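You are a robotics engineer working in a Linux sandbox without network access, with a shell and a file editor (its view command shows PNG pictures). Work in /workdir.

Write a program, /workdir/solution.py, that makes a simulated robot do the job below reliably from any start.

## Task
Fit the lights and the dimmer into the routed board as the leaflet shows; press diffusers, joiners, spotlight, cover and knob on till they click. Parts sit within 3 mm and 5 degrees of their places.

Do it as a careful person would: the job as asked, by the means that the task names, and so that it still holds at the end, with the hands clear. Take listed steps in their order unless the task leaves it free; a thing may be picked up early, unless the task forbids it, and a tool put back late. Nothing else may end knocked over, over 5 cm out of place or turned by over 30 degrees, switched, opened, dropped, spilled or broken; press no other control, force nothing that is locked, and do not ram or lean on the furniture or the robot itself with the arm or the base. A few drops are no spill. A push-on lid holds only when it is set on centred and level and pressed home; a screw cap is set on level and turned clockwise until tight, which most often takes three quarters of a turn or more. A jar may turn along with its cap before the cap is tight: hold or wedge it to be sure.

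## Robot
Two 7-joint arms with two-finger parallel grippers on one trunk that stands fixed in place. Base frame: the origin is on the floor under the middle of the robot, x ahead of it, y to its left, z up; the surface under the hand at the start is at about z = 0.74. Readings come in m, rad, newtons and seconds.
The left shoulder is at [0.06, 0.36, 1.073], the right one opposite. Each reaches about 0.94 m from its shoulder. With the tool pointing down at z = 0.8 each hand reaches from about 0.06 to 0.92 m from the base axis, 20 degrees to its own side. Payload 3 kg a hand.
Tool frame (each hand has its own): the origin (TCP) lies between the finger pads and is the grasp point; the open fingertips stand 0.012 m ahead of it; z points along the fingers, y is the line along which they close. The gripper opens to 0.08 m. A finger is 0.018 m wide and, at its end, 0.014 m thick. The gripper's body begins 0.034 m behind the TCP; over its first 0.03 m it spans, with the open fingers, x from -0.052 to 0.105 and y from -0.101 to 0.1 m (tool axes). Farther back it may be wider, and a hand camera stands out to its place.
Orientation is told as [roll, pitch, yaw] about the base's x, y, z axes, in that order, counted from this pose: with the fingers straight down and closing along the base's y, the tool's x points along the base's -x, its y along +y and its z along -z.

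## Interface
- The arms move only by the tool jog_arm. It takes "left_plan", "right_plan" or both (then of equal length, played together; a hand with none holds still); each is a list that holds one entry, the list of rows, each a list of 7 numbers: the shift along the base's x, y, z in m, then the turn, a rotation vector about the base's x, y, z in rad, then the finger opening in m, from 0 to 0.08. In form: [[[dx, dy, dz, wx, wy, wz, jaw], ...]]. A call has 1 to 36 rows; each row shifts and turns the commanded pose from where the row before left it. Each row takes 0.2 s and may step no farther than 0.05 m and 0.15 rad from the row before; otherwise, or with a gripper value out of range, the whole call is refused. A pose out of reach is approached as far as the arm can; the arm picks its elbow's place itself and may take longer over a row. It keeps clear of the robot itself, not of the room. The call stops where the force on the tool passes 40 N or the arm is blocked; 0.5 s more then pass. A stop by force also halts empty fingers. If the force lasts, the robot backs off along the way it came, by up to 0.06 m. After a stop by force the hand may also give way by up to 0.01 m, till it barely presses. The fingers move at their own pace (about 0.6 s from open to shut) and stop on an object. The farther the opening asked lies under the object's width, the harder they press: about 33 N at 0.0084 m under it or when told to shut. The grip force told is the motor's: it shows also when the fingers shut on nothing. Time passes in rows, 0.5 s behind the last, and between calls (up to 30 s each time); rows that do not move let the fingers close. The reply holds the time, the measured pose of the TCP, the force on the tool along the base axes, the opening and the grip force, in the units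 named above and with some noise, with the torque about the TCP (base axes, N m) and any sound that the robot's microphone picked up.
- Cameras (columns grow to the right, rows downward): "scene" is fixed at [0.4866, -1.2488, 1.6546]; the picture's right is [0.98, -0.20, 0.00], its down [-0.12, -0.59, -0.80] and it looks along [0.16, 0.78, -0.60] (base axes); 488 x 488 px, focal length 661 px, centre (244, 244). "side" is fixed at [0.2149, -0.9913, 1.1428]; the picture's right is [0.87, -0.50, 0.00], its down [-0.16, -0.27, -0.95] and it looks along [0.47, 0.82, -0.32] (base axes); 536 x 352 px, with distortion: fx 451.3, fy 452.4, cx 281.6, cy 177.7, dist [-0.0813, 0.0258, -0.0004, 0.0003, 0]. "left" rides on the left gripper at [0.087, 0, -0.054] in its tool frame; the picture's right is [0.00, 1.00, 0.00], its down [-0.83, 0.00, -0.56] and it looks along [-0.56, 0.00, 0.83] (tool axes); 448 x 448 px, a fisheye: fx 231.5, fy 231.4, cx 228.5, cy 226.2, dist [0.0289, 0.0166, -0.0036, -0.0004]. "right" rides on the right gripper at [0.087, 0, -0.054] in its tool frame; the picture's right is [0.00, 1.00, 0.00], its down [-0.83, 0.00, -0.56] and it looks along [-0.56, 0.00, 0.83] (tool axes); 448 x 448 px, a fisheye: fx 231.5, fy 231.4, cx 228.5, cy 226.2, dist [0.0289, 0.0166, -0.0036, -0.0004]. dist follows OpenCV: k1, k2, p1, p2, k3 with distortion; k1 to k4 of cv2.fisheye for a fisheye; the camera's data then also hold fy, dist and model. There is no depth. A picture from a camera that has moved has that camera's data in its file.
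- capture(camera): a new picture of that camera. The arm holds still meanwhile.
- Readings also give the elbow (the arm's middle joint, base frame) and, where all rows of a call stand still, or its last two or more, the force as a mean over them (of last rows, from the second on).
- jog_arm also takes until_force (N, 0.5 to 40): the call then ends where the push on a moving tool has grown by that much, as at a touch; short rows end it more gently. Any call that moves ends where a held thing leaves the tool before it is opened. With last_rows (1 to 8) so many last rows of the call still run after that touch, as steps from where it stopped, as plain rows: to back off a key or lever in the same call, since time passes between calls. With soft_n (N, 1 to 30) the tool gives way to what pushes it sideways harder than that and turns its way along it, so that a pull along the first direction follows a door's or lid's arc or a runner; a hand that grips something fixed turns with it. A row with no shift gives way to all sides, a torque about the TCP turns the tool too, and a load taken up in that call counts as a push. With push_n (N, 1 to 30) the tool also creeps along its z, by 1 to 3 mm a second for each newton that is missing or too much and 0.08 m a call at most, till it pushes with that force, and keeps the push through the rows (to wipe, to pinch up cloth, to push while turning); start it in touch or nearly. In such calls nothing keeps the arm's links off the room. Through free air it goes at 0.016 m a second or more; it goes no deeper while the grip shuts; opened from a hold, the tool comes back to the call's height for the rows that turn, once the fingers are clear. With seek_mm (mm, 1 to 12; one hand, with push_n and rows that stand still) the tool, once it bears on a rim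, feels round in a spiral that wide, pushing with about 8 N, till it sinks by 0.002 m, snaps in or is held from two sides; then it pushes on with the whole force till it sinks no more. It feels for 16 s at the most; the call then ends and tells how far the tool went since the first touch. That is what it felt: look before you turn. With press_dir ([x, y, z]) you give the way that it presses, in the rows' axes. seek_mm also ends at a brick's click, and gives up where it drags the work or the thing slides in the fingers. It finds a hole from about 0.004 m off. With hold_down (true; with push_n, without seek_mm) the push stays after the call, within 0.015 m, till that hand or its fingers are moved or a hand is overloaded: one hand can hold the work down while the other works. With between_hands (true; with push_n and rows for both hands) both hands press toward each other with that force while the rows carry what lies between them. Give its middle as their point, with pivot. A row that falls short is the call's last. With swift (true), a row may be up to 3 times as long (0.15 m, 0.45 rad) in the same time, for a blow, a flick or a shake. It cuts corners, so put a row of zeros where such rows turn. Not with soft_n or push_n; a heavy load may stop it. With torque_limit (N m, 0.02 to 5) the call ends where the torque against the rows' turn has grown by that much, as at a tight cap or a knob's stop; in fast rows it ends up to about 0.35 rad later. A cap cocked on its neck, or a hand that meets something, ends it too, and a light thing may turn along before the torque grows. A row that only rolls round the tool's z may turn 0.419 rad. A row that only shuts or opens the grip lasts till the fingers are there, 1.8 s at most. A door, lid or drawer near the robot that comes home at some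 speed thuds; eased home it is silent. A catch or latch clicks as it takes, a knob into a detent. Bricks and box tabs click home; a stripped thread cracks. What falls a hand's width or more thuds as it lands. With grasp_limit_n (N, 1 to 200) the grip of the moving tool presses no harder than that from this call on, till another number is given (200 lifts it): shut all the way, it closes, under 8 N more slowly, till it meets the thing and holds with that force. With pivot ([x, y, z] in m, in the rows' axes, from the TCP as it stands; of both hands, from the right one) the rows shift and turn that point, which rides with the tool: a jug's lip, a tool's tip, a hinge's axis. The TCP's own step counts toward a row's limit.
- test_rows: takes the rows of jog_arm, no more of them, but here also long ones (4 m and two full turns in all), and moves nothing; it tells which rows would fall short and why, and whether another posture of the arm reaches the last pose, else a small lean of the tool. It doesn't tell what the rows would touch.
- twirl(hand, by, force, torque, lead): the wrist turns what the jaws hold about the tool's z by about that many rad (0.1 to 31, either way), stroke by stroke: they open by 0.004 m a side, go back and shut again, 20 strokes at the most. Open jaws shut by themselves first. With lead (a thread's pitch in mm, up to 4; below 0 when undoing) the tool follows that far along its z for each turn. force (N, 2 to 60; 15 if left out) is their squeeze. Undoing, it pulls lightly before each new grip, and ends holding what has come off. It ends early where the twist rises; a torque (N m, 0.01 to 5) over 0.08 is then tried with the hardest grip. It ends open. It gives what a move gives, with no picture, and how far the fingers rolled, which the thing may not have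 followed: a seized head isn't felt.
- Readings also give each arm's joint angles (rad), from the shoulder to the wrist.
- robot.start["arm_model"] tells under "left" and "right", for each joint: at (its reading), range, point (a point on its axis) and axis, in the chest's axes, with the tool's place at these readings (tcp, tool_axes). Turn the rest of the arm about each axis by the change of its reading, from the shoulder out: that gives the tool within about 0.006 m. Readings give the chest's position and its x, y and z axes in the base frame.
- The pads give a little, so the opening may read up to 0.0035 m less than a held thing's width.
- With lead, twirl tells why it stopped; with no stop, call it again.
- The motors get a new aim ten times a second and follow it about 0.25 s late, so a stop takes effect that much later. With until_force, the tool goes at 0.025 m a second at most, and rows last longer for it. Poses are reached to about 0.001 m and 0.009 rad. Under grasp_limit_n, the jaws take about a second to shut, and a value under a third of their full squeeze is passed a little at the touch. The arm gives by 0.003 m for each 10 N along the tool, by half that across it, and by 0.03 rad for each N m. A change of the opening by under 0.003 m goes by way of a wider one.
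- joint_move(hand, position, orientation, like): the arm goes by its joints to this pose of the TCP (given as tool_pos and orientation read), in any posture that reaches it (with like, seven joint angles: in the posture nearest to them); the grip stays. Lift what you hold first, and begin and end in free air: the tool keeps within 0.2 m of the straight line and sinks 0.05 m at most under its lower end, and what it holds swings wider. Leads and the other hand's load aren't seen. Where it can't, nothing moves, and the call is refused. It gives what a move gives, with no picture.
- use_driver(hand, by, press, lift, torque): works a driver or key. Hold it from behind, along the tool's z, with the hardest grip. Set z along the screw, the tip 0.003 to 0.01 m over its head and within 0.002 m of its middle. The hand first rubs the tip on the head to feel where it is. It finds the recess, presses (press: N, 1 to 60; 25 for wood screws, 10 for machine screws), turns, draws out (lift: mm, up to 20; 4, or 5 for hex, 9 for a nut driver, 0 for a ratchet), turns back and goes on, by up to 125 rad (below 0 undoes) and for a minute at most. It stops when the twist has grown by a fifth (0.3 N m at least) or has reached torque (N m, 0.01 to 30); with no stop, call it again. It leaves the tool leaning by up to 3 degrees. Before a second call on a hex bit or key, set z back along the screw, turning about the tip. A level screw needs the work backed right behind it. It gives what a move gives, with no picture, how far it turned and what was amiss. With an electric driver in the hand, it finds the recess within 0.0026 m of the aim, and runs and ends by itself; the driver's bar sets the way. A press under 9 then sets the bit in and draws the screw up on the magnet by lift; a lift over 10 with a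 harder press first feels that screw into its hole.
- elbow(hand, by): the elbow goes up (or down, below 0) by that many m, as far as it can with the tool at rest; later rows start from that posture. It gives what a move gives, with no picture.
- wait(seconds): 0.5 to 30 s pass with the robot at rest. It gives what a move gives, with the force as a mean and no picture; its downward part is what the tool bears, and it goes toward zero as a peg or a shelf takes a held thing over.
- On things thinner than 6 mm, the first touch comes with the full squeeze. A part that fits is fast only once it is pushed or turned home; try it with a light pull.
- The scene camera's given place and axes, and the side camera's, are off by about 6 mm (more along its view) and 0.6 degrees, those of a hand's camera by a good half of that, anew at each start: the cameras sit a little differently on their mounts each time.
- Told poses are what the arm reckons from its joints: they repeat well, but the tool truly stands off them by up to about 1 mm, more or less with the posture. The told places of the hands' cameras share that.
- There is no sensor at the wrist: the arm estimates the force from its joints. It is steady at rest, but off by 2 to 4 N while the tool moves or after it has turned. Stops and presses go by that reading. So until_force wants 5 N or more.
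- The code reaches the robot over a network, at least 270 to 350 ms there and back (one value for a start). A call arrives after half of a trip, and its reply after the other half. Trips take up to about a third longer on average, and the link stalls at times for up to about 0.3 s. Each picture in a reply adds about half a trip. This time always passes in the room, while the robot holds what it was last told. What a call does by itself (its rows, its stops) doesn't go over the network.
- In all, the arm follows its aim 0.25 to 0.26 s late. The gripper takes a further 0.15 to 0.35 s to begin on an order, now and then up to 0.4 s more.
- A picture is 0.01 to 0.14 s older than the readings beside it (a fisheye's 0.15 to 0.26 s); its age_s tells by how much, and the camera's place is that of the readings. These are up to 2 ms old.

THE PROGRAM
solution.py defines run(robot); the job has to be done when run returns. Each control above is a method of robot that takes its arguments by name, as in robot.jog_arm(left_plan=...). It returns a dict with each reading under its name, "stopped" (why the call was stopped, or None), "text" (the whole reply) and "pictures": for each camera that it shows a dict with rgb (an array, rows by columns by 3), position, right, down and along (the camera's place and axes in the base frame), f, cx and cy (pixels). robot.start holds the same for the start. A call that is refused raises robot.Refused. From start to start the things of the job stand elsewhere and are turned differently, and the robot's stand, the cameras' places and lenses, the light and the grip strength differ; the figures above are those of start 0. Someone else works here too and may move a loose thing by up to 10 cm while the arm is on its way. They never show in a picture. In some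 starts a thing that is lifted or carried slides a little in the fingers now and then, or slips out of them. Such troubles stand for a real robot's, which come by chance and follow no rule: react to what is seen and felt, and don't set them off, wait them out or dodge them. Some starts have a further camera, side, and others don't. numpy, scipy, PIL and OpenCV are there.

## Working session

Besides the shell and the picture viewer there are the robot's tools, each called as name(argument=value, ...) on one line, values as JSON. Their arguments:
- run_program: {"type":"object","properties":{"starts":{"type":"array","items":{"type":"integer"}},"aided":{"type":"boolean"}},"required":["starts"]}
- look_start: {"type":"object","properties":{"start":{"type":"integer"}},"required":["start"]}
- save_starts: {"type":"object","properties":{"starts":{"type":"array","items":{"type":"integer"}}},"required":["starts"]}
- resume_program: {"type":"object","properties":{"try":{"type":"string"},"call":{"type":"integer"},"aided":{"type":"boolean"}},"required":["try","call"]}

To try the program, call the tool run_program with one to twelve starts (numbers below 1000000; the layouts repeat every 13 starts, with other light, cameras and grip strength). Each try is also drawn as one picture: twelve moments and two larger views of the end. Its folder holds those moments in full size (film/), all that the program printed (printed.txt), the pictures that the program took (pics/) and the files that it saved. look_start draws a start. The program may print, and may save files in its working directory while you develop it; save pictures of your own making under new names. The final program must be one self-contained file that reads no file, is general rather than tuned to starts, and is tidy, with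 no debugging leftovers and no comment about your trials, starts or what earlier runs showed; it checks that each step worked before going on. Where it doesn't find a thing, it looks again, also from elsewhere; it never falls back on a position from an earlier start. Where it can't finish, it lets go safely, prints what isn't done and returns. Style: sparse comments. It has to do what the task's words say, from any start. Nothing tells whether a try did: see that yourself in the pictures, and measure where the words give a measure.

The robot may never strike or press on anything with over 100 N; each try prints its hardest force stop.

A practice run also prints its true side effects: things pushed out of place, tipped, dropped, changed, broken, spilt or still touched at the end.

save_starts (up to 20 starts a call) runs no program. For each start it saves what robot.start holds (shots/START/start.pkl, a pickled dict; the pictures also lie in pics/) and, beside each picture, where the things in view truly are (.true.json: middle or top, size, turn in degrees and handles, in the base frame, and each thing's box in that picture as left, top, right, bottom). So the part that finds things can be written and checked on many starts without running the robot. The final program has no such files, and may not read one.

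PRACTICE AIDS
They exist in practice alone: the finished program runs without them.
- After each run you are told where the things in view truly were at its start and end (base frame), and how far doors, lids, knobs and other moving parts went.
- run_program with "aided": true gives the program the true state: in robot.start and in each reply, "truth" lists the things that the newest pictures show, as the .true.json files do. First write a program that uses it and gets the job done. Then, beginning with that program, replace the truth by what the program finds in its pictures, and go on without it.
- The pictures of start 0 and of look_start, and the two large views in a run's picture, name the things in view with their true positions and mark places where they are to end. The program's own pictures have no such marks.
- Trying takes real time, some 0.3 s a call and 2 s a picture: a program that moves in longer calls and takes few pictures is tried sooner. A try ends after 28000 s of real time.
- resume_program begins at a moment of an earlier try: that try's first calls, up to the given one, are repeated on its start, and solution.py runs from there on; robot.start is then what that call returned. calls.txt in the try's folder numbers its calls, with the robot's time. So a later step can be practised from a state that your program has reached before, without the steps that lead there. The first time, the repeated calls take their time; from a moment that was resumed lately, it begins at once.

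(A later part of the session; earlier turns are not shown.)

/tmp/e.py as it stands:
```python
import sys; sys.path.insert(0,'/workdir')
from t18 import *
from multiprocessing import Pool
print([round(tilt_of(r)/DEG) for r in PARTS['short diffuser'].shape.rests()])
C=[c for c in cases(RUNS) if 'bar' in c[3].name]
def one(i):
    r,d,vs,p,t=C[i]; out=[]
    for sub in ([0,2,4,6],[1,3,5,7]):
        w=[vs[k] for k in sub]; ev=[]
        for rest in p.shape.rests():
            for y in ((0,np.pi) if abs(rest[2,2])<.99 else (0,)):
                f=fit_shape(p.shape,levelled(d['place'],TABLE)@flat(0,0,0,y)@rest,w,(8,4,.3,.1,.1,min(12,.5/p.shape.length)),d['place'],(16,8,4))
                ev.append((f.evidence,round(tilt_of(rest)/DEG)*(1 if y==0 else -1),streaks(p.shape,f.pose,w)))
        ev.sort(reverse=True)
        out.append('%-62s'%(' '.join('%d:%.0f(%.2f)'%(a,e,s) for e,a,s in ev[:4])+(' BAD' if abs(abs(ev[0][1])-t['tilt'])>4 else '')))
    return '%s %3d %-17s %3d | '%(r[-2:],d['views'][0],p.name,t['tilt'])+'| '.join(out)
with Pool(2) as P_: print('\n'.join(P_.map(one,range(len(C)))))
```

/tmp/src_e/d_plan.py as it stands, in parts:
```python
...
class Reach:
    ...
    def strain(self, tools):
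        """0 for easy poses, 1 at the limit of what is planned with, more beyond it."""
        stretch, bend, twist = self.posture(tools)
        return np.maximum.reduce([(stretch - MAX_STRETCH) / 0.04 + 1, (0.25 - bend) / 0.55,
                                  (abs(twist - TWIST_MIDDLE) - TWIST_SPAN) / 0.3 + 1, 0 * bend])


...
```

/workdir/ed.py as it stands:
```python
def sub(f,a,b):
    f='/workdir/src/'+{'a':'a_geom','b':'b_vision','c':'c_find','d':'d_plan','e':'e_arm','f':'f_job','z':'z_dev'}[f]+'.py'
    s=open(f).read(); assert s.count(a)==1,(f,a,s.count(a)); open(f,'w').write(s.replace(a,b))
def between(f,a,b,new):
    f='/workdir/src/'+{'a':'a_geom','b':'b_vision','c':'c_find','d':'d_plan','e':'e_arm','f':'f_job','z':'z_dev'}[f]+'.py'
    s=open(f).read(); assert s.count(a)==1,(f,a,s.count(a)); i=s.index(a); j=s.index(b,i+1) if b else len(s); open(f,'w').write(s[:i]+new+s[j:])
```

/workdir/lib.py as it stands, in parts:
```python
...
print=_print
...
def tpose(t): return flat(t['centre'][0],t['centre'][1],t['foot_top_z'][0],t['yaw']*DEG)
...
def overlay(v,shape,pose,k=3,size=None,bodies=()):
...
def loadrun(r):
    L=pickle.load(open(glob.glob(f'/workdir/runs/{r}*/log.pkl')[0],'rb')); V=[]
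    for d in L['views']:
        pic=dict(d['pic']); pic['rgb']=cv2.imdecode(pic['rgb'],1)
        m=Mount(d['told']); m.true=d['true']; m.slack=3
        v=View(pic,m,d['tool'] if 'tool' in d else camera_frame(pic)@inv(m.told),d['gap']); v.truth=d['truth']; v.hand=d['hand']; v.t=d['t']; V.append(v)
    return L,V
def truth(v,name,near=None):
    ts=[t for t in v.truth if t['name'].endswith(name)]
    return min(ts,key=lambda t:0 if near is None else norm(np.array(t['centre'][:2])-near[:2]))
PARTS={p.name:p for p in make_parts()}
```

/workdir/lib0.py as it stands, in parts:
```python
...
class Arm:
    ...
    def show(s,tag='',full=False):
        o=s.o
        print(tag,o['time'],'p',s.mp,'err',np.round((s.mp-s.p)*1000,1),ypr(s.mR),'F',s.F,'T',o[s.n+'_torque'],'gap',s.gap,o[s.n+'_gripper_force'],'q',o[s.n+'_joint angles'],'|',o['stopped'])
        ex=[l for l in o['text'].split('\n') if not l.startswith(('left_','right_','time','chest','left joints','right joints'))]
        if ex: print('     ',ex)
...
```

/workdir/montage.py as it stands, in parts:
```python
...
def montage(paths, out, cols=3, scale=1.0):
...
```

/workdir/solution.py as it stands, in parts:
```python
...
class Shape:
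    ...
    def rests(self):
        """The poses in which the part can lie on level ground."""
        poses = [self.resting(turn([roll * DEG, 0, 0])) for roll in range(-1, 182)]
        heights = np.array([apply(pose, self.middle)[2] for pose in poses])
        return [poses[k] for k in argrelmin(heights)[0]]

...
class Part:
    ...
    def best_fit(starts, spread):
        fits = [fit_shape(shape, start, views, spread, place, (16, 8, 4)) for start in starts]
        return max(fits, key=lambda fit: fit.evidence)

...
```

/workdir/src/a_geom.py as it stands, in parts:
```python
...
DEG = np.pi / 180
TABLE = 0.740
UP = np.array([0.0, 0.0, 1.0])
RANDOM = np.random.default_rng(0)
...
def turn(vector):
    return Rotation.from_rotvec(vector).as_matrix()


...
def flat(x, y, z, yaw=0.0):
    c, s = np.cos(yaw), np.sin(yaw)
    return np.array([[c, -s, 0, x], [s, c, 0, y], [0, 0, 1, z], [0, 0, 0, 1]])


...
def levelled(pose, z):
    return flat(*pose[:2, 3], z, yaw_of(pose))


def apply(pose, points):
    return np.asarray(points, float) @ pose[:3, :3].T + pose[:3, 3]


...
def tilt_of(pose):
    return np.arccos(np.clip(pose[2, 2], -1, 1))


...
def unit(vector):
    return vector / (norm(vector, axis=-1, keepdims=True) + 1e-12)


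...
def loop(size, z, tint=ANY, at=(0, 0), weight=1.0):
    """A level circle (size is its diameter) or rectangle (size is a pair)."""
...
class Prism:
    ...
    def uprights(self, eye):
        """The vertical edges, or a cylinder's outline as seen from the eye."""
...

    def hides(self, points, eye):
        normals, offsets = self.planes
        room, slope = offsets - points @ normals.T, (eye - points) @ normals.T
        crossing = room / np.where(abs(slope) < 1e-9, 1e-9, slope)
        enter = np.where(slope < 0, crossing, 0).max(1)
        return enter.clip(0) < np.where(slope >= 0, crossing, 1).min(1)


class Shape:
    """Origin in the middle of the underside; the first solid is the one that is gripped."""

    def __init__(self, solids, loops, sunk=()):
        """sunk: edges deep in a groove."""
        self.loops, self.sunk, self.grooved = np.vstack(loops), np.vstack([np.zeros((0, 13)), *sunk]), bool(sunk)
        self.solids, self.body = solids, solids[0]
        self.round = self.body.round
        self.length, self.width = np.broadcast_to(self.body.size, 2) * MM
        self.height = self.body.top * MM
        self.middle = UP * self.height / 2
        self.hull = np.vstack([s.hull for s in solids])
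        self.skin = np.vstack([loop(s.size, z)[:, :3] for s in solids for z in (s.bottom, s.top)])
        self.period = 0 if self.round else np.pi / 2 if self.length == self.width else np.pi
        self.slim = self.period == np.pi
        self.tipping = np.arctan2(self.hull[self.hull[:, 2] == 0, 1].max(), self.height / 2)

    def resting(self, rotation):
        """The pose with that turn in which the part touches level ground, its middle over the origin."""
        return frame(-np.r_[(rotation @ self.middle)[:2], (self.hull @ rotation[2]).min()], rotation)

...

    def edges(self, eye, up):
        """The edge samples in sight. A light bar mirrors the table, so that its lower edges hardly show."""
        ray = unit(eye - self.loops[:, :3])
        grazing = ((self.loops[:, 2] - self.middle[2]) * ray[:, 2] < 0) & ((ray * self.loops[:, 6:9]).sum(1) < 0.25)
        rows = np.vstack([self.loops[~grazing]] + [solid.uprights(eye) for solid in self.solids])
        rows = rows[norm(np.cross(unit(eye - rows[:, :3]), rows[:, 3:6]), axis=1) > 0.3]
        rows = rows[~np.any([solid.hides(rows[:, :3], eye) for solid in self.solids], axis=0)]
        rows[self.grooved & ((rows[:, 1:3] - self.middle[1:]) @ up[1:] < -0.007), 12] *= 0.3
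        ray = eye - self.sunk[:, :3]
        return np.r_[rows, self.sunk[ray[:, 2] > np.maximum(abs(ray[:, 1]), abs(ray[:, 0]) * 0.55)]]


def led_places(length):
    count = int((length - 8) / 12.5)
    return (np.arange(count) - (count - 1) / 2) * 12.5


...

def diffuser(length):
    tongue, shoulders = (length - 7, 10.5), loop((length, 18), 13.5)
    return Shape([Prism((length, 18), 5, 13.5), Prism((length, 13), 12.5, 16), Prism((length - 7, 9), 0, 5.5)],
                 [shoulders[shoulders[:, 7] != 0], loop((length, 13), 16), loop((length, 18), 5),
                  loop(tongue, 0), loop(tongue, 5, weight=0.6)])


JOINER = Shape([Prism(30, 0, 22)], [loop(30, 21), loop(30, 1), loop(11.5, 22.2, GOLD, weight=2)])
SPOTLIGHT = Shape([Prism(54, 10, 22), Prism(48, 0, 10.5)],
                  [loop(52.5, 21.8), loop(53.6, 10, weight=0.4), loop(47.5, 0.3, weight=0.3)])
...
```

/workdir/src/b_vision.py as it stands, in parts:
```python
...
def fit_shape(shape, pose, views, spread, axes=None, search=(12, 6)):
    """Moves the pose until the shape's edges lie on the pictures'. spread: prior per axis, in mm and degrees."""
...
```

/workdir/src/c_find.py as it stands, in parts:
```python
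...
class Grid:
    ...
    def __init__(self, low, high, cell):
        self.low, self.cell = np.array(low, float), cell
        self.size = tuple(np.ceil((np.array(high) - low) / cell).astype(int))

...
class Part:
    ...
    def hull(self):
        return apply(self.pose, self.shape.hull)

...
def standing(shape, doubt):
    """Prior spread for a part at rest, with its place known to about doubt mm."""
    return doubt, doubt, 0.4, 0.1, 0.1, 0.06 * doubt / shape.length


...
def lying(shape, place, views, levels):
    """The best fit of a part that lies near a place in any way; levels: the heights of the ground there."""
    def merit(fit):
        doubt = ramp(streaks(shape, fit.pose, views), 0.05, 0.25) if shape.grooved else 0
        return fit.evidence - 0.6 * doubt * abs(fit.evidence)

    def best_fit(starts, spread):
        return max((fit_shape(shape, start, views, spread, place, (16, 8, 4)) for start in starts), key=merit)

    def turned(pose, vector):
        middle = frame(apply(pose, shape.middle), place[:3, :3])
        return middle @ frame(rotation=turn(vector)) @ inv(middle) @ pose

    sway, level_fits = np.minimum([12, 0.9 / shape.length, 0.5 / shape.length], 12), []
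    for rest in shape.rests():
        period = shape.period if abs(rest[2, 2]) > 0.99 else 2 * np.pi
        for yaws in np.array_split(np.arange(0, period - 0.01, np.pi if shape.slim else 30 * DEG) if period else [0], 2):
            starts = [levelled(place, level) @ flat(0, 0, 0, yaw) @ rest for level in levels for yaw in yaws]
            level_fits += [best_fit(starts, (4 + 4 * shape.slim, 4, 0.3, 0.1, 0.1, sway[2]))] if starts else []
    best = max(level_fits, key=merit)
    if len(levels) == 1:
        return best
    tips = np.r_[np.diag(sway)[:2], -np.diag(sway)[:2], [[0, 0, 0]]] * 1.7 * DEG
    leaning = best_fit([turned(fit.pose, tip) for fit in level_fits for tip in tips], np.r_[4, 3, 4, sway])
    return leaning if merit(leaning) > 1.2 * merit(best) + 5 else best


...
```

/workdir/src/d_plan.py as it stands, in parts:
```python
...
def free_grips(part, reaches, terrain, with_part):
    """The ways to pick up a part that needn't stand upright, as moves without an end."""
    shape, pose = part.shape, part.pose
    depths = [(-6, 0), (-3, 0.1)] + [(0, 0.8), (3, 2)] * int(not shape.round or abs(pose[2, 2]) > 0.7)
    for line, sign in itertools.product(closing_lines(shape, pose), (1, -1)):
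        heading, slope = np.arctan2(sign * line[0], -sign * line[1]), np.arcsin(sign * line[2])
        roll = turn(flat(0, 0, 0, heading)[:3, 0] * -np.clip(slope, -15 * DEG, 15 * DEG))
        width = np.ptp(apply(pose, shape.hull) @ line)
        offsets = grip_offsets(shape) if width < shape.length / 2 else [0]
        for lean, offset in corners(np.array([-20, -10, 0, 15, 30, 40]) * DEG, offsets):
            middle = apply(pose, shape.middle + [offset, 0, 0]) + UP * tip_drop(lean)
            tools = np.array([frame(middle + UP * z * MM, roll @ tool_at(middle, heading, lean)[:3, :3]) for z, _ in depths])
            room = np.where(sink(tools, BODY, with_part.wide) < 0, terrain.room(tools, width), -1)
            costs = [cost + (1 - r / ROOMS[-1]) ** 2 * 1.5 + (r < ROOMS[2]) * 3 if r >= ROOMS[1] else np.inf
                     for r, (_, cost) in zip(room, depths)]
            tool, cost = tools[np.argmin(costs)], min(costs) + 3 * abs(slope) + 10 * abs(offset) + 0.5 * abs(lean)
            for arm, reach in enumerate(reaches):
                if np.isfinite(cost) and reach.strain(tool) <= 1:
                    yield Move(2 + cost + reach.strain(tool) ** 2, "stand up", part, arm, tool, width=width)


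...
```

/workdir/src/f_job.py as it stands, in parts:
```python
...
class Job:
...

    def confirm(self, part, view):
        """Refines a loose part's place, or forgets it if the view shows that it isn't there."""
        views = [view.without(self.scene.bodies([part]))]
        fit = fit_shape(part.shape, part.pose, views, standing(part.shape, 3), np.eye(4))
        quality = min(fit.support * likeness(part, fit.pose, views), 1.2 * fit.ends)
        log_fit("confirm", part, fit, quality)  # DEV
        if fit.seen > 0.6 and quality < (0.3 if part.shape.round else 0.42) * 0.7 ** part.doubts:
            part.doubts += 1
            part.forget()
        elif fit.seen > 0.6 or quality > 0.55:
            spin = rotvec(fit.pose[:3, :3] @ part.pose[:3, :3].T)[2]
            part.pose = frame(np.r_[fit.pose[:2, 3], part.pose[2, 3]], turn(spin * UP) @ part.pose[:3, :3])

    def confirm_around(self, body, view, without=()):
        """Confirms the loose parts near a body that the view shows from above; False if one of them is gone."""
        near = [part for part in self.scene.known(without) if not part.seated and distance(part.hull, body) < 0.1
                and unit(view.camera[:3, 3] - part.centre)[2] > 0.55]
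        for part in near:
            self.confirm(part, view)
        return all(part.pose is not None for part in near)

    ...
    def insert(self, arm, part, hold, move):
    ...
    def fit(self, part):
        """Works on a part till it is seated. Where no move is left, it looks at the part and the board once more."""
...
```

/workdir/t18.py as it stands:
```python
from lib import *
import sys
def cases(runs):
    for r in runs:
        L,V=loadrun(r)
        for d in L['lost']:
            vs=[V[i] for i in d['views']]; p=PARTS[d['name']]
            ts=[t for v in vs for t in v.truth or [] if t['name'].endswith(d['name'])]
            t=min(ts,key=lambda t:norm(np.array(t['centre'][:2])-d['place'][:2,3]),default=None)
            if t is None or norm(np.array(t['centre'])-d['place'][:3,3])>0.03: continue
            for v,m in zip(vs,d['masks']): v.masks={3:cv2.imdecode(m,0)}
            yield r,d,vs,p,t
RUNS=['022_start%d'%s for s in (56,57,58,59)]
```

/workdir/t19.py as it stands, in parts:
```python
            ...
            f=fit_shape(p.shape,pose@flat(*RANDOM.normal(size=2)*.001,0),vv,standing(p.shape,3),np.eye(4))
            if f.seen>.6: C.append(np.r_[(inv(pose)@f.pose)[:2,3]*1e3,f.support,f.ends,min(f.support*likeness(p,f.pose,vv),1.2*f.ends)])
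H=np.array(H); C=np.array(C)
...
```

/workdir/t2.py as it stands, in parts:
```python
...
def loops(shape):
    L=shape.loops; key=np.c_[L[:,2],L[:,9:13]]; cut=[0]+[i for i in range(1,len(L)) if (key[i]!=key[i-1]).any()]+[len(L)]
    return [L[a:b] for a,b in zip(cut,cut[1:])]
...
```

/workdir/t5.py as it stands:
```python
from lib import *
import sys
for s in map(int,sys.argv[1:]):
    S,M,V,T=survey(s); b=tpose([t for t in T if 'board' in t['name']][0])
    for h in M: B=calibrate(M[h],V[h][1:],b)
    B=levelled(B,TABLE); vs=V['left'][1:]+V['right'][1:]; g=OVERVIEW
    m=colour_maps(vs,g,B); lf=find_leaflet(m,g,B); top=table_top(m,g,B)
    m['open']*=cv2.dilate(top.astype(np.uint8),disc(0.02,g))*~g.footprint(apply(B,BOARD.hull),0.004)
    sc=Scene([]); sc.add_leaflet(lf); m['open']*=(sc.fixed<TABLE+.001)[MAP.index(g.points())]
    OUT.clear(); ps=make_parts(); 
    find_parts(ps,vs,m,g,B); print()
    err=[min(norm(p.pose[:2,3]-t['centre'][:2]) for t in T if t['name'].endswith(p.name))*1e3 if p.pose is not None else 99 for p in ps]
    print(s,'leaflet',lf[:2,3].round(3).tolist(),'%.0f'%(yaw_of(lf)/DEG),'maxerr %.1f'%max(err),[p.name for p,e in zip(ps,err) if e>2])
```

```bash
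cd /workdir && python - <<'E'
from ed import *
between('a','    def __init__(self, solids, loops, sunk=()):','        self.solids, self.body','''    def __init__(self, solids, loops, sunk=(), blunt=()):
        """sunk: edges deep in a groove. blunt: edges that show well only as part of the outline."""
        self.loops, self.sunk, self.blunt = (np.vstack([np.zeros((0, 13)), *rows]) for rows in (loops, sunk, blunt))
        self.grooved = bool(sunk)
''')
between('a','    def edges(self, eye, up):','def led_places','''    def hides(self, points, eye):
        return np.any([solid.hides(points, eye) for solid in self.solids], axis=0)

    def edges(self, eye, up):
        """The edge samples in sight. A light bar mirrors the table, so that its lower edges hardly show."""
        ray, blunt = unit(eye - self.loops[:, :3]), self.blunt.copy()
        grazing = ((self.loops[:, 2] - self.middle[2]) * ray[:, 2] < 0) & ((ray * self.loops[:, 6:9]).sum(1) < 0.25)
        blunt[self.hides(blunt[:, :3], 2 * blunt[:, :3] - eye), 12] *= float(os.environ.get("BL", 0.3))
        rows = np.vstack([self.loops[~grazing], blunt] + [solid.uprights(eye) for solid in self.solids])
        rows = rows[(norm(np.cross(unit(eye - rows[:, :3]), rows[:, 3:6]), axis=1) > 0.3) & ~self.hides(rows[:, :3], eye)]
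        rows[self.grooved & ((rows[:, 1:3] - self.middle[1:]) @ up[1:] < -0.007), 12] *= 0.3
        ray = eye - self.sunk[:, :3]
        return np.r_[rows, self.sunk[ray[:, 2] > np.maximum(abs(ray[:, 1]), abs(ray[:, 0]) * 0.55)]]


''')
between('a','def diffuser(length):','JOINER = ','''def diffuser(length):
    tongue, shoulders, top = (length - 7, 10.5), loop((length, 18), 13.5 + DZ), loop((length, 13), 16 + DZ)
    return Shape([Prism((length, 18), 5, 13.5 + DZ), Prism((length, 13), 12.5, 16 + DZ), Prism((length - 7, 9), 0, 5.5)],
                 [top[top[:, 6] != 0], loop((length, 18), 5), loop(tongue, 0), loop(tongue, 5, weight=0.6)],
                 blunt=[rows[rows[:, 7] != 0] for rows in (shoulders, top)])


DZ = float(os.environ.get("DZ", 0))
''')
E
export OMP_NUM_THREADS=1
(BL=0.3 python t19.py diffuser > /tmp/new.txt &  BL=0.3 DZ=0.3 python t19.py diffuser > /tmp/old.txt; wait); cat /tmp/new.txt /tmp/old.txt
sed -i "s/if 'bar' in c\[3\].name/if 'diff' in c[3].name/; s/(%.2f)'%(a,e,s)/'%(a,e)/; s/%-62s/%-40s/" /tmp/e.py; DZ=0.3 python /tmp/e.py
```

```text
hand 49 mean [-0.32 -0.37  0.22  0.11 -0.25 -0.37  0.71  0.32  0.78  0.81  0.72] 
 sd [0.59 0.53 0.68 0.84 0.63 0.52 0.45 0.48 0.07 0.05 0.18] 
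 max [1.66 1.58 2.49 5.02 1.86 1.6  2.14 3.03] min [[0.45, 0.73, 0.04], [0.67, 0.74, 0.43]]
confirm 147 mean [ 0.09 -0.17  0.83  0.78  0.81] sd [0.7  0.76 0.08 0.12 0.1 ] max [3.96 2.83] low [[0.59, 0.22, 0.26], [0.65, 0.56, 0.63], [0.71, 0.65, 0.68]]
hand 49 mean [-0.31 -0.37  0.16  0.08 -0.21 -0.37  0.41  0.34  0.78  0.81  0.72] 
 sd [0.59 0.53 0.69 0.83 0.87 0.52 0.43 0.47 0.08 0.05 0.19] 
 max [1.72 1.58 2.47 5.07 3.7  1.6  1.25 2.66] min [[0.45, 0.72, 0.05], [0.64, 0.73, 0.37]]
confirm 146 mean [ 0.09 -0.16  0.82  0.77  0.81] sd [0.62 0.72 0.08 0.11 0.09] max [3.2  2.81] low [[0.58, 0.39, 0.47], [0.65, 0.58, 0.61], [0.7, 0.65, 0.69]]
[0, 48, 90, 135, 180]
56  38 medium diffuser     0 | 0:181 180:98 48:85 -48:71               | 0:113 -48:67 48:50 90:28                
56  60 long diffuser     180 | 180:385 0:200 90:89 -90:89              | 180:327 0:118 -48:115 48:109            
56  93 medium diffuser    48 | 48:140 0:48 135:48 -135:28              | 48:118 -135:57 180:32 135:29            
56 115 long diffuser     180 | 180:365 0:160 -48:105 90:102            | 180:341 90:131 0:117 -90:109            
56 137 medium diffuser     0 | 0:170 180:93 48:77 -90:58               | 0:110 48:62 -48:49 -90:14               
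57  27 short diffuser     48 | -48:148 0:84 -135:48 48:34              | -48:130 48:57 -135:38 135:32            
57  58 long diffuser     180 | 180:377 0:163 -48:86 48:76              | 180:349 0:132 -135:118 -90:104          
57  80 short diffuser     48 | -48:132 0:74 -135:34 48:29              | -48:126 48:67 -135:49 135:48            
57 112 long diffuser     135 | 135:331 -135:188 -48:130 0:100          | 135:280 -48:126 -135:103 48:75          
58  27 short diffuser    180 | 180:131 48:57 0:41 -135:28              | 180:125 135:54 90:50 -90:39             
58  49 medium diffuser   180 | 180:121 48:41 -48:38 0:36               | 180:178 0:70 -90:54 90:43               
58  60 long diffuser      24 | 0:108 135:106 -135:66 48:62 BAD         | 0:90 90:74 48:73 -135:66 BAD            
59  27 short diffuser     90 | -90:121 0:70 90:31 180:8                | -90:142 0:47 90:46 180:19               
59  49 medium diffuser    48 | -48:81 0:47 48:34 -135:11               | -48:98 48:53 -135:25 0:16               
59  71 long diffuser     180 | 180:366 -48:107 -90:106 48:104          | 180:361 -48:99 0:98 48:90               
59  93 short diffuser    180 | 180:148 0:92 -90:62 90:33               | 180:105 90:43 -90:36 0:33               
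59 115 medium diffuser    90 | -90:87 0:61 180:29 90:19                | -90:127 0:41 90:39 180:33               
59 137 long diffuser     180 | 180:247 -48:129 0:125 48:118            | 180:237 0:127 -48:115 48:113            
59 159 short diffuser    180 | 180:105 0:56 -48:30 90:23               | 180:89 0:60 90:48 -90:36                
59 181 medium diffuser   135 | -135:264 135:144 -48:88 48:87           | -135:221 135:108 48:91 -48:74           
```

```bash
cd /workdir && sed -i "s/            if f.seen>.6: C.append/            if f.seen>.6 and abs((inv(pose)@f.pose)[1,3])>.0015: print(r,k,p.name,((inv(pose)@f.pose)[:2,3]*1e3).round(1),'%.2f'%f.support,(apply(inv(pose),v.camera[:3,3])*1e3).round())\n&/" t19.py && export OMP_NUM_THREADS=1; (DZ=0.2 python t19.py diffuser > /tmp/new.txt &  BL=0.1 DZ=0.2 python t19.py diffuser > /tmp/old.txt; wait); cat /tmp/new.txt /tmp/old.txt
```

```text
020_start42 22 medium diffuser [ 1.6 -1.8] 0.73 [-31. 112. 110.]
021_start53 20 medium diffuser [-0.4  2.1] 0.69 [ -68. -182.  120.]
021_start53 26 long diffuser [0.1 1.8] 0.86 [-104.  -48.  106.]
021_start53 26 medium diffuser [0.6 2.9] 0.69 [   8. -144.  106.]
021_start54 31 medium diffuser [ 1.1 -2.7] 0.63 [-162.  194.  142.]
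021_start54 51 medium diffuser [ 0.5 -1.8] 0.63 [-101.  197.  150.]
021_start55 25 medium diffuser [ 0.2 -1.7] 0.73 [-31. 120. 115.]
hand 49 mean [-0.28 -0.37  0.18  0.09 -0.28 -0.37  0.46  0.26  0.78  0.81  0.71] 
 sd [0.68 0.53 0.69 0.84 0.63 0.52 0.42 0.27 0.08 0.05 0.18] 
 max [2.14 1.59 2.48 5.08 1.86 1.6  1.17 0.83] min [[0.45, 0.71, 0.05], [0.67, 0.72, 0.45]]
confirm 146 mean [ 0.09 -0.17  0.83  0.78  0.81] sd [0.63 0.73 0.08 0.12 0.1 ] max [3.18 2.88] low [[0.59, 0.24, 0.28], [0.65, 0.55, 0.6], [0.7, 0.65, 0.67]]
020_start42 22 medium diffuser [ 1.6 -1.8] 0.75 [-31. 112. 110.]
021_start53 20 medium diffuser [-0.3  2.3] 0.68 [ -68. -182.  120.]
021_start53 26 long diffuser [0.1 1.9] 0.92 [-104.  -48.  106.]
021_start53 26 medium diffuser [0.5 2.9] 0.68 [   8. -144.  106.]
021_start54 31 medium diffuser [ 1.1 -2.8] 0.61 [-162.  194.  142.]
021_start54 51 medium diffuser [ 0.5 -1.9] 0.66 [-101.  197.  150.]
021_start55 25 medium diffuser [ 0.2 -1.7] 0.75 [-31. 120. 115.]
hand 49 mean [-0.31 -0.37  0.17  0.09 -0.19 -0.37  0.48  0.37  0.81  0.83  0.71] 
 sd [0.59 0.53 0.69 0.84 0.9  0.52 0.47 0.73 0.08 0.06 0.18] 
 max [1.68 1.59 2.49 5.11 4.2  1.61 1.87 5.04] min [[0.45, 0.71, 0.05], [0.67, 0.72, 0.45]]
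confirm 147 mean [ 0.1  -0.15  0.86  0.78  0.83] sd [0.62 0.77 0.08 0.12 0.1 ] max [3.18 2.86] low [[0.61, 0.26, 0.32], [0.66, 0.54, 0.61], [0.75, 0.66, 0.68]]
```

```bash
cd /workdir && export OMP_NUM_THREADS=1; sed -i 's/loop(tongue, 0), loop(tongue, 5, weight=0.6)/loop(tongue, 0, weight=TW), loop(tongue, 5, weight=0.6)/; s/^DZ = .*/&; TW = float(os.environ.get("TW", 1))/' src/a_geom.py; (TW=0.6 DZ=0.2 python t19.py diffuser > /tmp/new.txt &  TW=0.3 DZ=0.2 python t19.py diffuser > /tmp/old.txt; wait); cat /tmp/new.txt /tmp/old.txt
cat > /tmp/a.py <<'E'
from lib import *
ims=[]
for r,k in (('021_start53',26),('021_start54',31),('021_start55',25)):
    L,V=loadrun(r); v=V[k]; p=PARTS['medium diffuser']; pose=tpose(truth(v,p.name))
    f=fit_shape(p.shape,pose,[v],standing(p.shape,3),np.eye(4))
    ims+=[overlay(v,p.shape,x,5,500) for x in (pose,f.pose)]
montage(ims,'/workdir/v/a.png',2)
E
TW=0.6 DZ=0.2 python /tmp/a.py
```

```text
020_start42 22 medium diffuser [ 1.6 -1.7] 0.77 [-31. 112. 110.]
021_start53 26 long diffuser [0.1 1.8] 0.86 [-104.  -48.  106.]
021_start53 26 medium diffuser [0.5 2.7] 0.78 [   8. -144.  106.]
021_start54 31 medium diffuser [ 1.1 -2.4] 0.70 [-162.  194.  142.]
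021_start54 51 medium diffuser [ 0.5 -1.7] 0.69 [-101.  197.  150.]
021_start55 25 medium diffuser [ 0.2 -1.5] 0.78 [-31. 120. 115.]
hand 49 mean [-0.31 -0.37  0.18  0.09 -0.28 -0.37  0.46  0.26  0.78  0.81  0.71] 
 sd [0.59 0.53 0.68 0.83 0.63 0.52 0.42 0.27 0.08 0.05 0.18] 
 max [1.7  1.59 2.48 5.08 1.86 1.6  1.17 0.83] min [[0.45, 0.71, 0.05], [0.67, 0.72, 0.45]]
confirm 144 mean [ 0.09 -0.19  0.83  0.78  0.82] sd [0.62 0.69 0.08 0.12 0.09] max [3.18 2.71] low [[0.59, 0.24, 0.28], [0.66, 0.55, 0.6], [0.71, 0.65, 0.69]]
020_start42 22 medium diffuser [ 1.6 -1.7] 0.82 [-31. 112. 110.]
021_start53 26 long diffuser [0.1 1.8] 0.86 [-104.  -48.  106.]
021_start53 26 medium diffuser [0.5 2.7] 0.84 [   8. -144.  106.]
021_start54 31 medium diffuser [ 1.1 -2.3] 0.78 [-162.  194.  142.]
021_start54 51 medium diffuser [ 0.5 -1.7] 0.76 [-101.  197.  150.]
hand 49 mean [-0.32 -0.37  0.18  0.09 -0.28 -0.37  0.46  0.26  0.78  0.81  0.71] 
 sd [0.59 0.53 0.68 0.83 0.63 0.52 0.42 0.27 0.08 0.05 0.18] 
 max [1.7  1.59 2.48 5.08 1.86 1.6  1.17 0.83] min [[0.45, 0.71, 0.05], [0.67, 0.72, 0.45]]
confirm 144 mean [ 0.09 -0.19  0.84  0.78  0.82] sd [0.62 0.69 0.07 0.12 0.09] max [3.18 2.68] low [[0.59, 0.24, 0.28], [0.66, 0.55, 0.61], [0.73, 0.65, 0.69]]
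```

View /workdir/v/a.png

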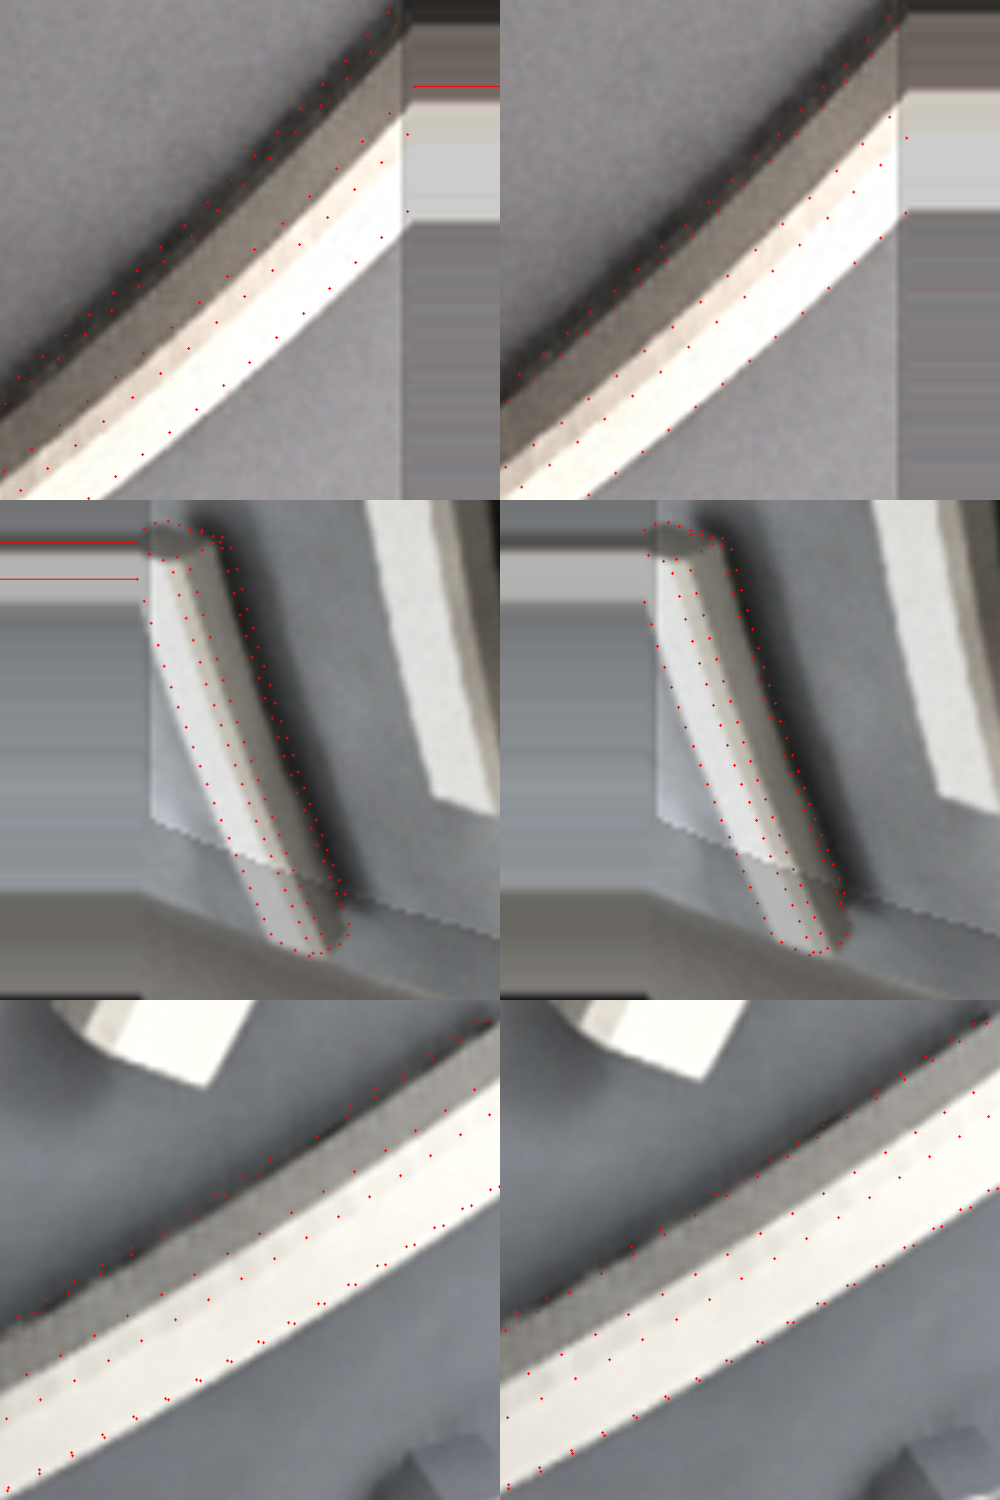

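```bash
cd /workdir && python - <<'E'
from ed import *
sub('a','float(os.environ.get("BL", 0.3))','0.3')
between('a','def diffuser(length):','JOINER = ','''def diffuser(length):
    tongue, shoulders, top = (length - 7, 10.5), loop((length, 18), 13.7), loop((length, 13), 16.2)
    return Shape([Prism((length, 18), 5, 13.7), Prism((length, 13), 12.5, 16.2), Prism((length - 7, 9), 0, 5.5)],
                 [top[top[:, 6] != 0], loop((length, 18), 5), loop(tongue, 0, weight=0.6), loop(tongue, 5, weight=0.6)],
                 blunt=[rows[rows[:, 7] != 0] for rows in (shoulders, top)])


''')
sub('f','''    def confirm(self, part, view):
        """Refines a loose part's place, or forgets it if the view shows that it isn't there."""
''','''    def confirm(self, part, view, noise=0.0):
        """Corrects a loose part's place if it is off by more than the noise, or forgets it if it isn't there."""
''')
sub('f','''        elif fit.seen > 0.6 or quality > 0.55:
''','''        elif (fit.seen > 0.6 or quality > 0.55) and abs(apply(fit.pose, part.shape.hull) - part.hull).max() > noise:
''')
sub('f','''        for part in near:
            self.confirm(part, view)
''','''        for part in near:
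            self.confirm(part, view, 0.003)
''')
sub('d','''            for arm, reach in enumerate(reaches):
                if np.isfinite(cost) and reach.strain(tool) <= 1:''','''            cost += RANDOM.random() * 0.3 * max(part.moves - 3, 0)
            for arm, reach in enumerate(reaches):
                if np.isfinite(cost) and reach.strain(tool) <= 1:''')
E
cat > /tmp/g.py <<'E'
import sys; sys.path.insert(0,'/workdir')
from t18 import *
from multiprocessing import Pool
def one(run):
    out=[]
    for r,d,vs,p,t in cases([run]):
        if len(vs)==8: vs=vs[1::2]
        f=lying(p.shape,d['place'],vs,d['levels']); e=(apply(f.pose,UP*p.shape.hull[:,2].max()/2)-t['centre'])*1e3
        bad=norm(e)>3 or abs(t['tilt']-tilt_of(f.pose)/DEG)>5
        out.append('%s %3d %-17s %3d/%3.0f %s sup %.2f ev %.0f %s'%(r,d['views'][0],p.name,t['tilt'],tilt_of(f.pose)/DEG,e.round(1),f.support,f.evidence,'BAD' if bad else ''))
    return out
runs=[d.split('/')[-2] for d in sorted(glob.glob('/workdir/runs/02*/log.pkl')+glob.glob('/workdir/runs/01[89]*/log.pkl'))]
with Pool(2) as P_: R=sum(P_.map(one,runs,1),[])
print(len(R)); print('\n'.join(l for l in R if 'BAD' in l or float(l.split('sup ')[1][:4])<.5))
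E
OMP_NUM_THREADS=1 timeout 570 python /tmp/g.py; python t5.py 13 14 15 16 17 18 19 20 21 22 23 24 25 2>&1 | grep leaflet
```

```text
102
021_start55  42 long light bar    180/180 [17.9  0.  -0.3] sup 0.44 ev 32 BAD
022_start57  69 short light bar     0/  0 [ -2.4  -1.6 740. ] sup 0.00 ev 0 BAD
022_start57 122 short light bar     0/  0 [ -1.4  -0.1 740. ] sup 0.00 ev 0 BAD
13 leaflet [0.942, -0.236] 10 maxerr 1.5 []
14 leaflet [0.934, -0.002] 0 maxerr 1.8 []
15 leaflet [0.93, -0.048] 0 maxerr 2.1 ['joiner']
16 leaflet [0.938, 0.094] 0 maxerr 0.8 []
17 leaflet [0.938, -0.086] 0 maxerr 1.0 []
18 leaflet [0.946, -0.036] -10 maxerr 1.4 []
19 leaflet [0.916, -0.08] -12 maxerr 1.1 []
20 leaflet [0.932, -0.068] 8 maxerr 0.9 []
21 leaflet [0.962, -0.028] 14 maxerr 1.1 []
22 leaflet [0.936, 0.13] -10 maxerr 1.2 []
23 leaflet [0.95, 0.07] -4 maxerr 1.5 []
24 leaflet [0.93, -0.078] 0 maxerr 99.0 ['joiner']
25 leaflet [0.96, -0.014] 12 maxerr 1.2 []
```

```bash
cd /workdir && python - <<'E'
from ed import *
sub('c','''            starts = [levelled(place, level) @ flat(0, 0, 0, yaw) @ rest for level in levels for yaw in yaws]
''','''            starts = [levelled(place, level) @ flat(x, 0, 0, yaw) @ rest
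                      for level in levels for yaw in yaws for x in ((0, -0.016, 0.016) if shape.slim else (0,))]
''')
E
sed -i "s#^runs=.*#runs=['021_start55','022_start58','022_start59']#" /tmp/g.py; time OMP_NUM_THREADS=1 python /tmp/g.py; cat build.py
```

```text
30
021_start55  42 long light bar    180/180 [17.9  0.  -0.3] sup 0.44 ev 32 BAD
import glob,sys
final=len(sys.argv)>1
s=''.join(open(f).read() for f in sorted(glob.glob('/workdir/src/*.py')) if not(final and 'z_' in f))
if final: s=''.join(l for l in s.splitlines(True) if '# DEV' not in l)
compile(s,'solution.py','exec'); open('/workdir/solution.py','w').write(s); print(len(s.splitlines()),'lines')
real	0m29.421s
user	0m41.797s
sys	0m1.501s
```

```bash
cd /workdir && cat > /tmp/a.py <<'E'
from t18 import *
for r,d,vs,p,t in cases(['021_start55']):
    if d['views'][0]!=42: continue
    f=lying(p.shape,d['place'],vs,d['levels']); print(t,d['place'][:3,3].tolist(),f.ends,f.support)
    tp=levelled(tpose(t),TABLE)@p.shape.resting(turn([np.pi,0,0])); g=fit_shape(p.shape,tp,vs,(2,2,.3,.1,.1,1),None,(4,)); print(g.support,g.evidence,g.ends)
    montage([overlay(v,p.shape,tp,2,bodies=()) for v in vs],'/workdir/v/a.png',2,.8)
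E
cp /tmp/a.py a_tmp.py; python a_tmp.py; rm a_tmp.py
```

```text
{'name': 'long light bar', 'centre': [0.707, -0.431, 0.748], 'size': [0.21, 0.018, 0.016], 'yaw': -86.0, 'tilt': 180, 'foot_top_z': [0.74, 0.756]} [0.7242057802427612, -0.42739018925490174, 0.7490038142696948] 0.1695464329574796 0.4450150641094249
0.8197214490497324 164.21461858778645 0.691947448865584
```

View /workdir/v/a.png

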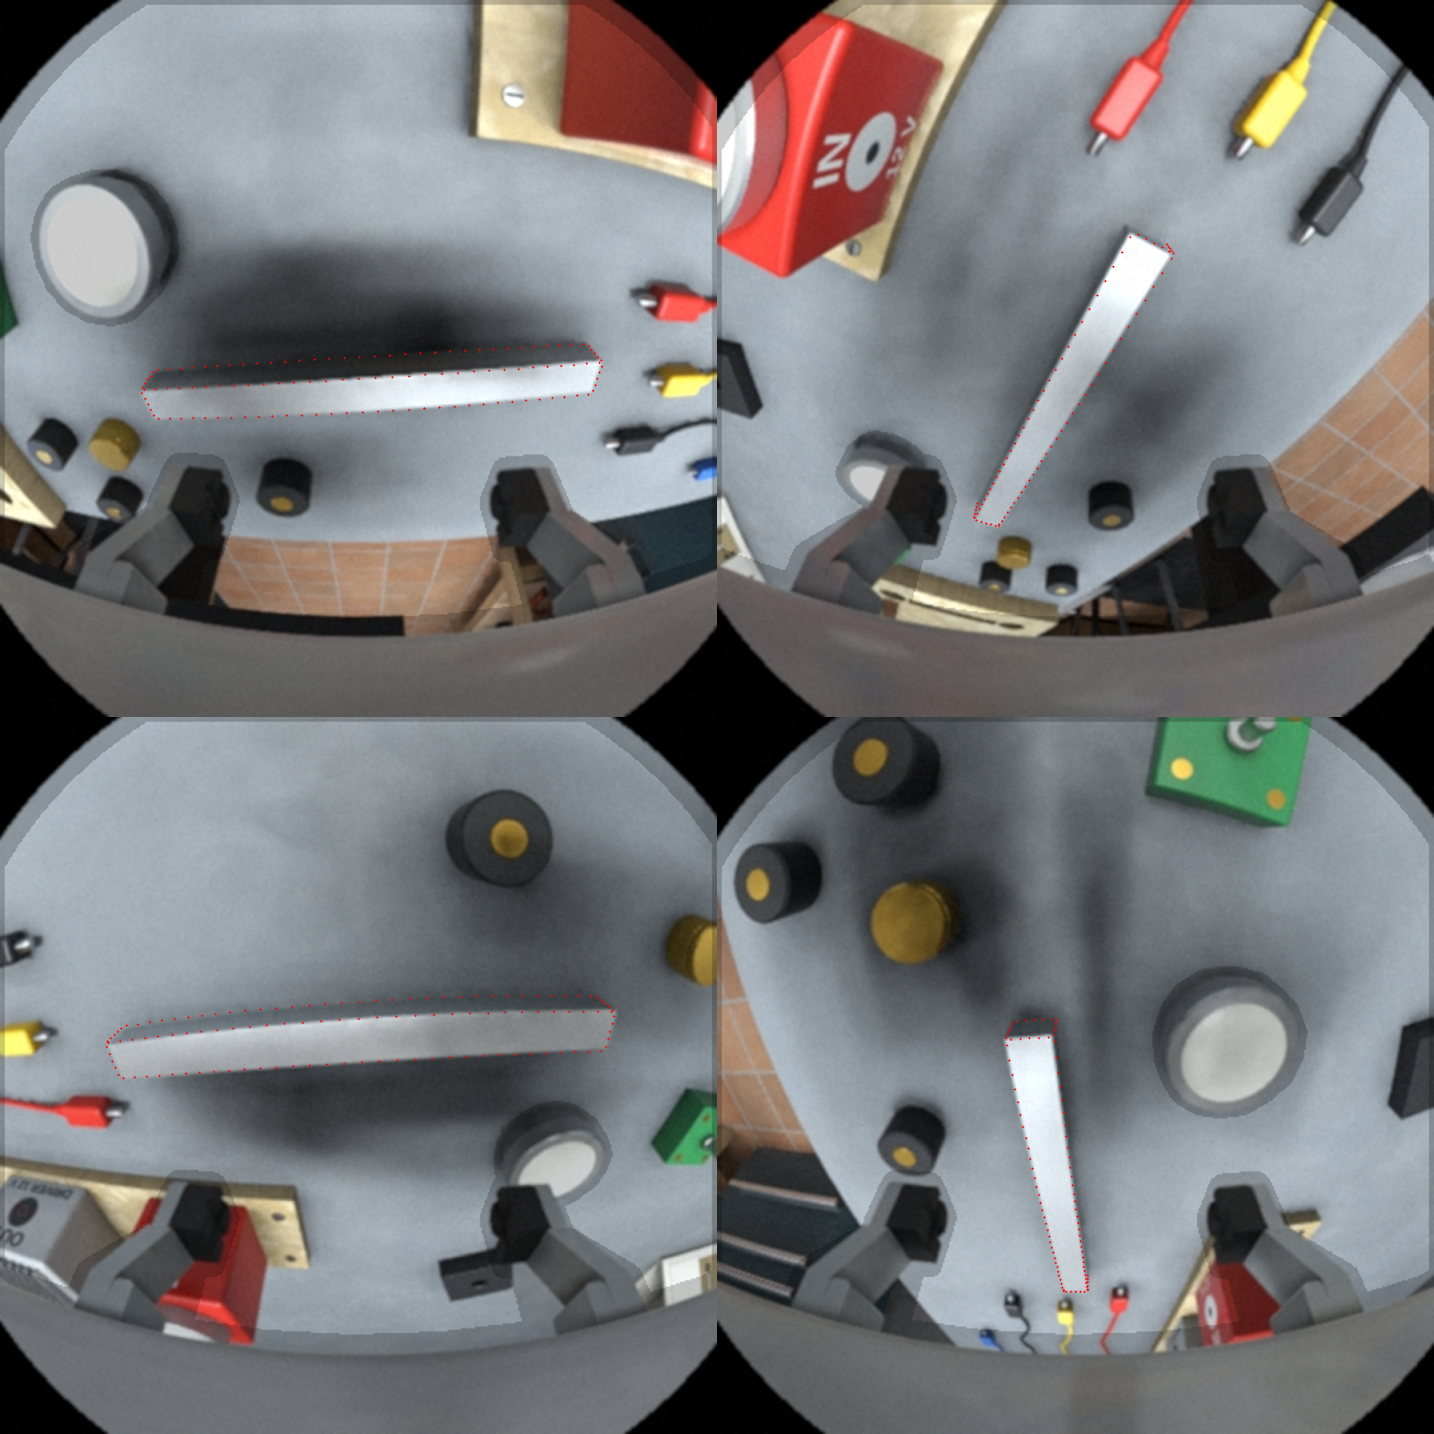

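```bash
cd /workdir && python - <<'E'
from ed import *
between('c','''    sway, level_fits = np.minimum''','''    best = max(level_fits''','''    sway, level_fits = np.minimum([12, 0.9 / shape.length, 0.5 / shape.length], 12), []
    spread = (4 + 4 * shape.slim, 4, 0.3, 0.1, 0.1, sway[2])
    if shape.slim:
        shifts = [(0, 0), (0.016, 0), (-0.016, 0), (0, 0.014), (0, -0.014)]
        rough = best_fit([levelled(place, level) @ flat(*shift, 0) for level in levels for shift in shifts], spread)
        place = levelled(rough.pose, place[2, 3])
    for rest in shape.rests():
        period = shape.period if abs(rest[2, 2]) > 0.99 else 2 * np.pi
        for yaws in np.array_split(np.arange(0, period - 0.01, np.pi if shape.slim else 30 * DEG) if period else [0], 2):
            starts = [levelled(place, level) @ flat(0, 0, 0, yaw) @ rest for level in levels for yaw in yaws]
            level_fits += [best_fit(starts, spread)] if starts else []
''')
E
sed -i "s#^runs=.*#runs=[d.split('/')[-2] for d in sorted(glob.glob('/workdir/runs/02*/log.pkl')+glob.glob('/workdir/runs/01[89]*/log.pkl'))]#" /tmp/g.py; time OMP_NUM_THREADS=1 timeout 570 python /tmp/g.py; python build.py final; python -m pyflakes solution.py 2>&1 | head; awk 'length>125' solution.py | wc -l; grep -n "log_\|LOG\|sabotage\|DEV" solution.py
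```

```text
102
021_start55  29 long light bar     90/180 [ -2.9 -15.7   0.2] sup 0.39 ev 14 BAD
021_start55  57 long light bar     90/ 90 [ 4.9 16.4  0.1] sup 0.40 ev 20 BAD
022_start57  69 short light bar     0/  0 [ -2.4  -1.6 740. ] sup 0.00 ev 0 BAD
022_start57 122 short light bar     0/  0 [ -1.4  -0.1 740. ] sup 0.00 ev 0 BAD
022_start59  82 short light bar    90/ 90 [  7.1 -14.1   0.1] sup 0.57 ev 24 BAD
2084 lines
python3.13: No module named pyflakes
4
real	0m58.476s
user	1m46.495s
sys	0m2.763s
```

```bash
cd /workdir && python - <<'E'
from ed import *
between('c','''    sway, level_fits = np.minimum''','''    best = max(level_fits''','''    sway, level_fits = np.minimum([12, 0.9 / shape.length, 0.5 / shape.length], 12), []
    shifts = [(0, 0)] + [(0.016, 0), (-0.016, 0), (0, 0.014), (0, -0.014)] * (shape.slim and len(views) > 1)
    for rest in shape.rests():
        period = shape.period if abs(rest[2, 2]) > 0.99 else 2 * np.pi
        for yaws in np.array_split(np.arange(0, period - 0.01, np.pi if shape.slim else 30 * DEG) if period else [0], 2):
            starts = [levelled(place, level) @ flat(*shift, 0, yaw) @ rest
                      for level, shift, yaw in itertools.product(levels, shifts, yaws)]
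            level_fits += [best_fit(starts, (4 + 4 * shape.slim, 4, 0.3, 0.1, 0.1, sway[2]))] if starts else []
''')
E
time OMP_NUM_THREADS=1 timeout 570 python /tmp/g.py; python build.py final; awk 'length>125' solution.py
```

```text
102
022_start57  69 short light bar     0/  0 [ -2.4  -1.6 740. ] sup 0.00 ev 0 BAD
022_start57 122 short light bar     0/  0 [ -1.4  -0.1 740. ] sup 0.00 ev 0 BAD
2081 lines
    cost = np.where(apart < 0.004, np.inf, 3 * ramp(apart, 0.015, 0.004) + 0.5 * lean + 5 * abs(offset)) + ways[0][:, 2, 2] + 1
    cost = 0.3 * strain ** 2 + 30 * (strain - 0.9).clip(0) + 30 * (lowest + rise - TABLE - 0.06).clip(0) * (rise > 0) + abs(pulls)
        best = self.set_down(part, terrain, here, lambda grips: min(link("fit", part, grips, seat).cost, 7 + grips.cost.min()),
            ready = (self.fly(taker, waiting_pose(taken), opening) and taker.arrive([backed(taken, 0.16), backed(taken, 0.04)]))
real	1m52.177s
user	3m21.492s
sys	0m2.976s
```

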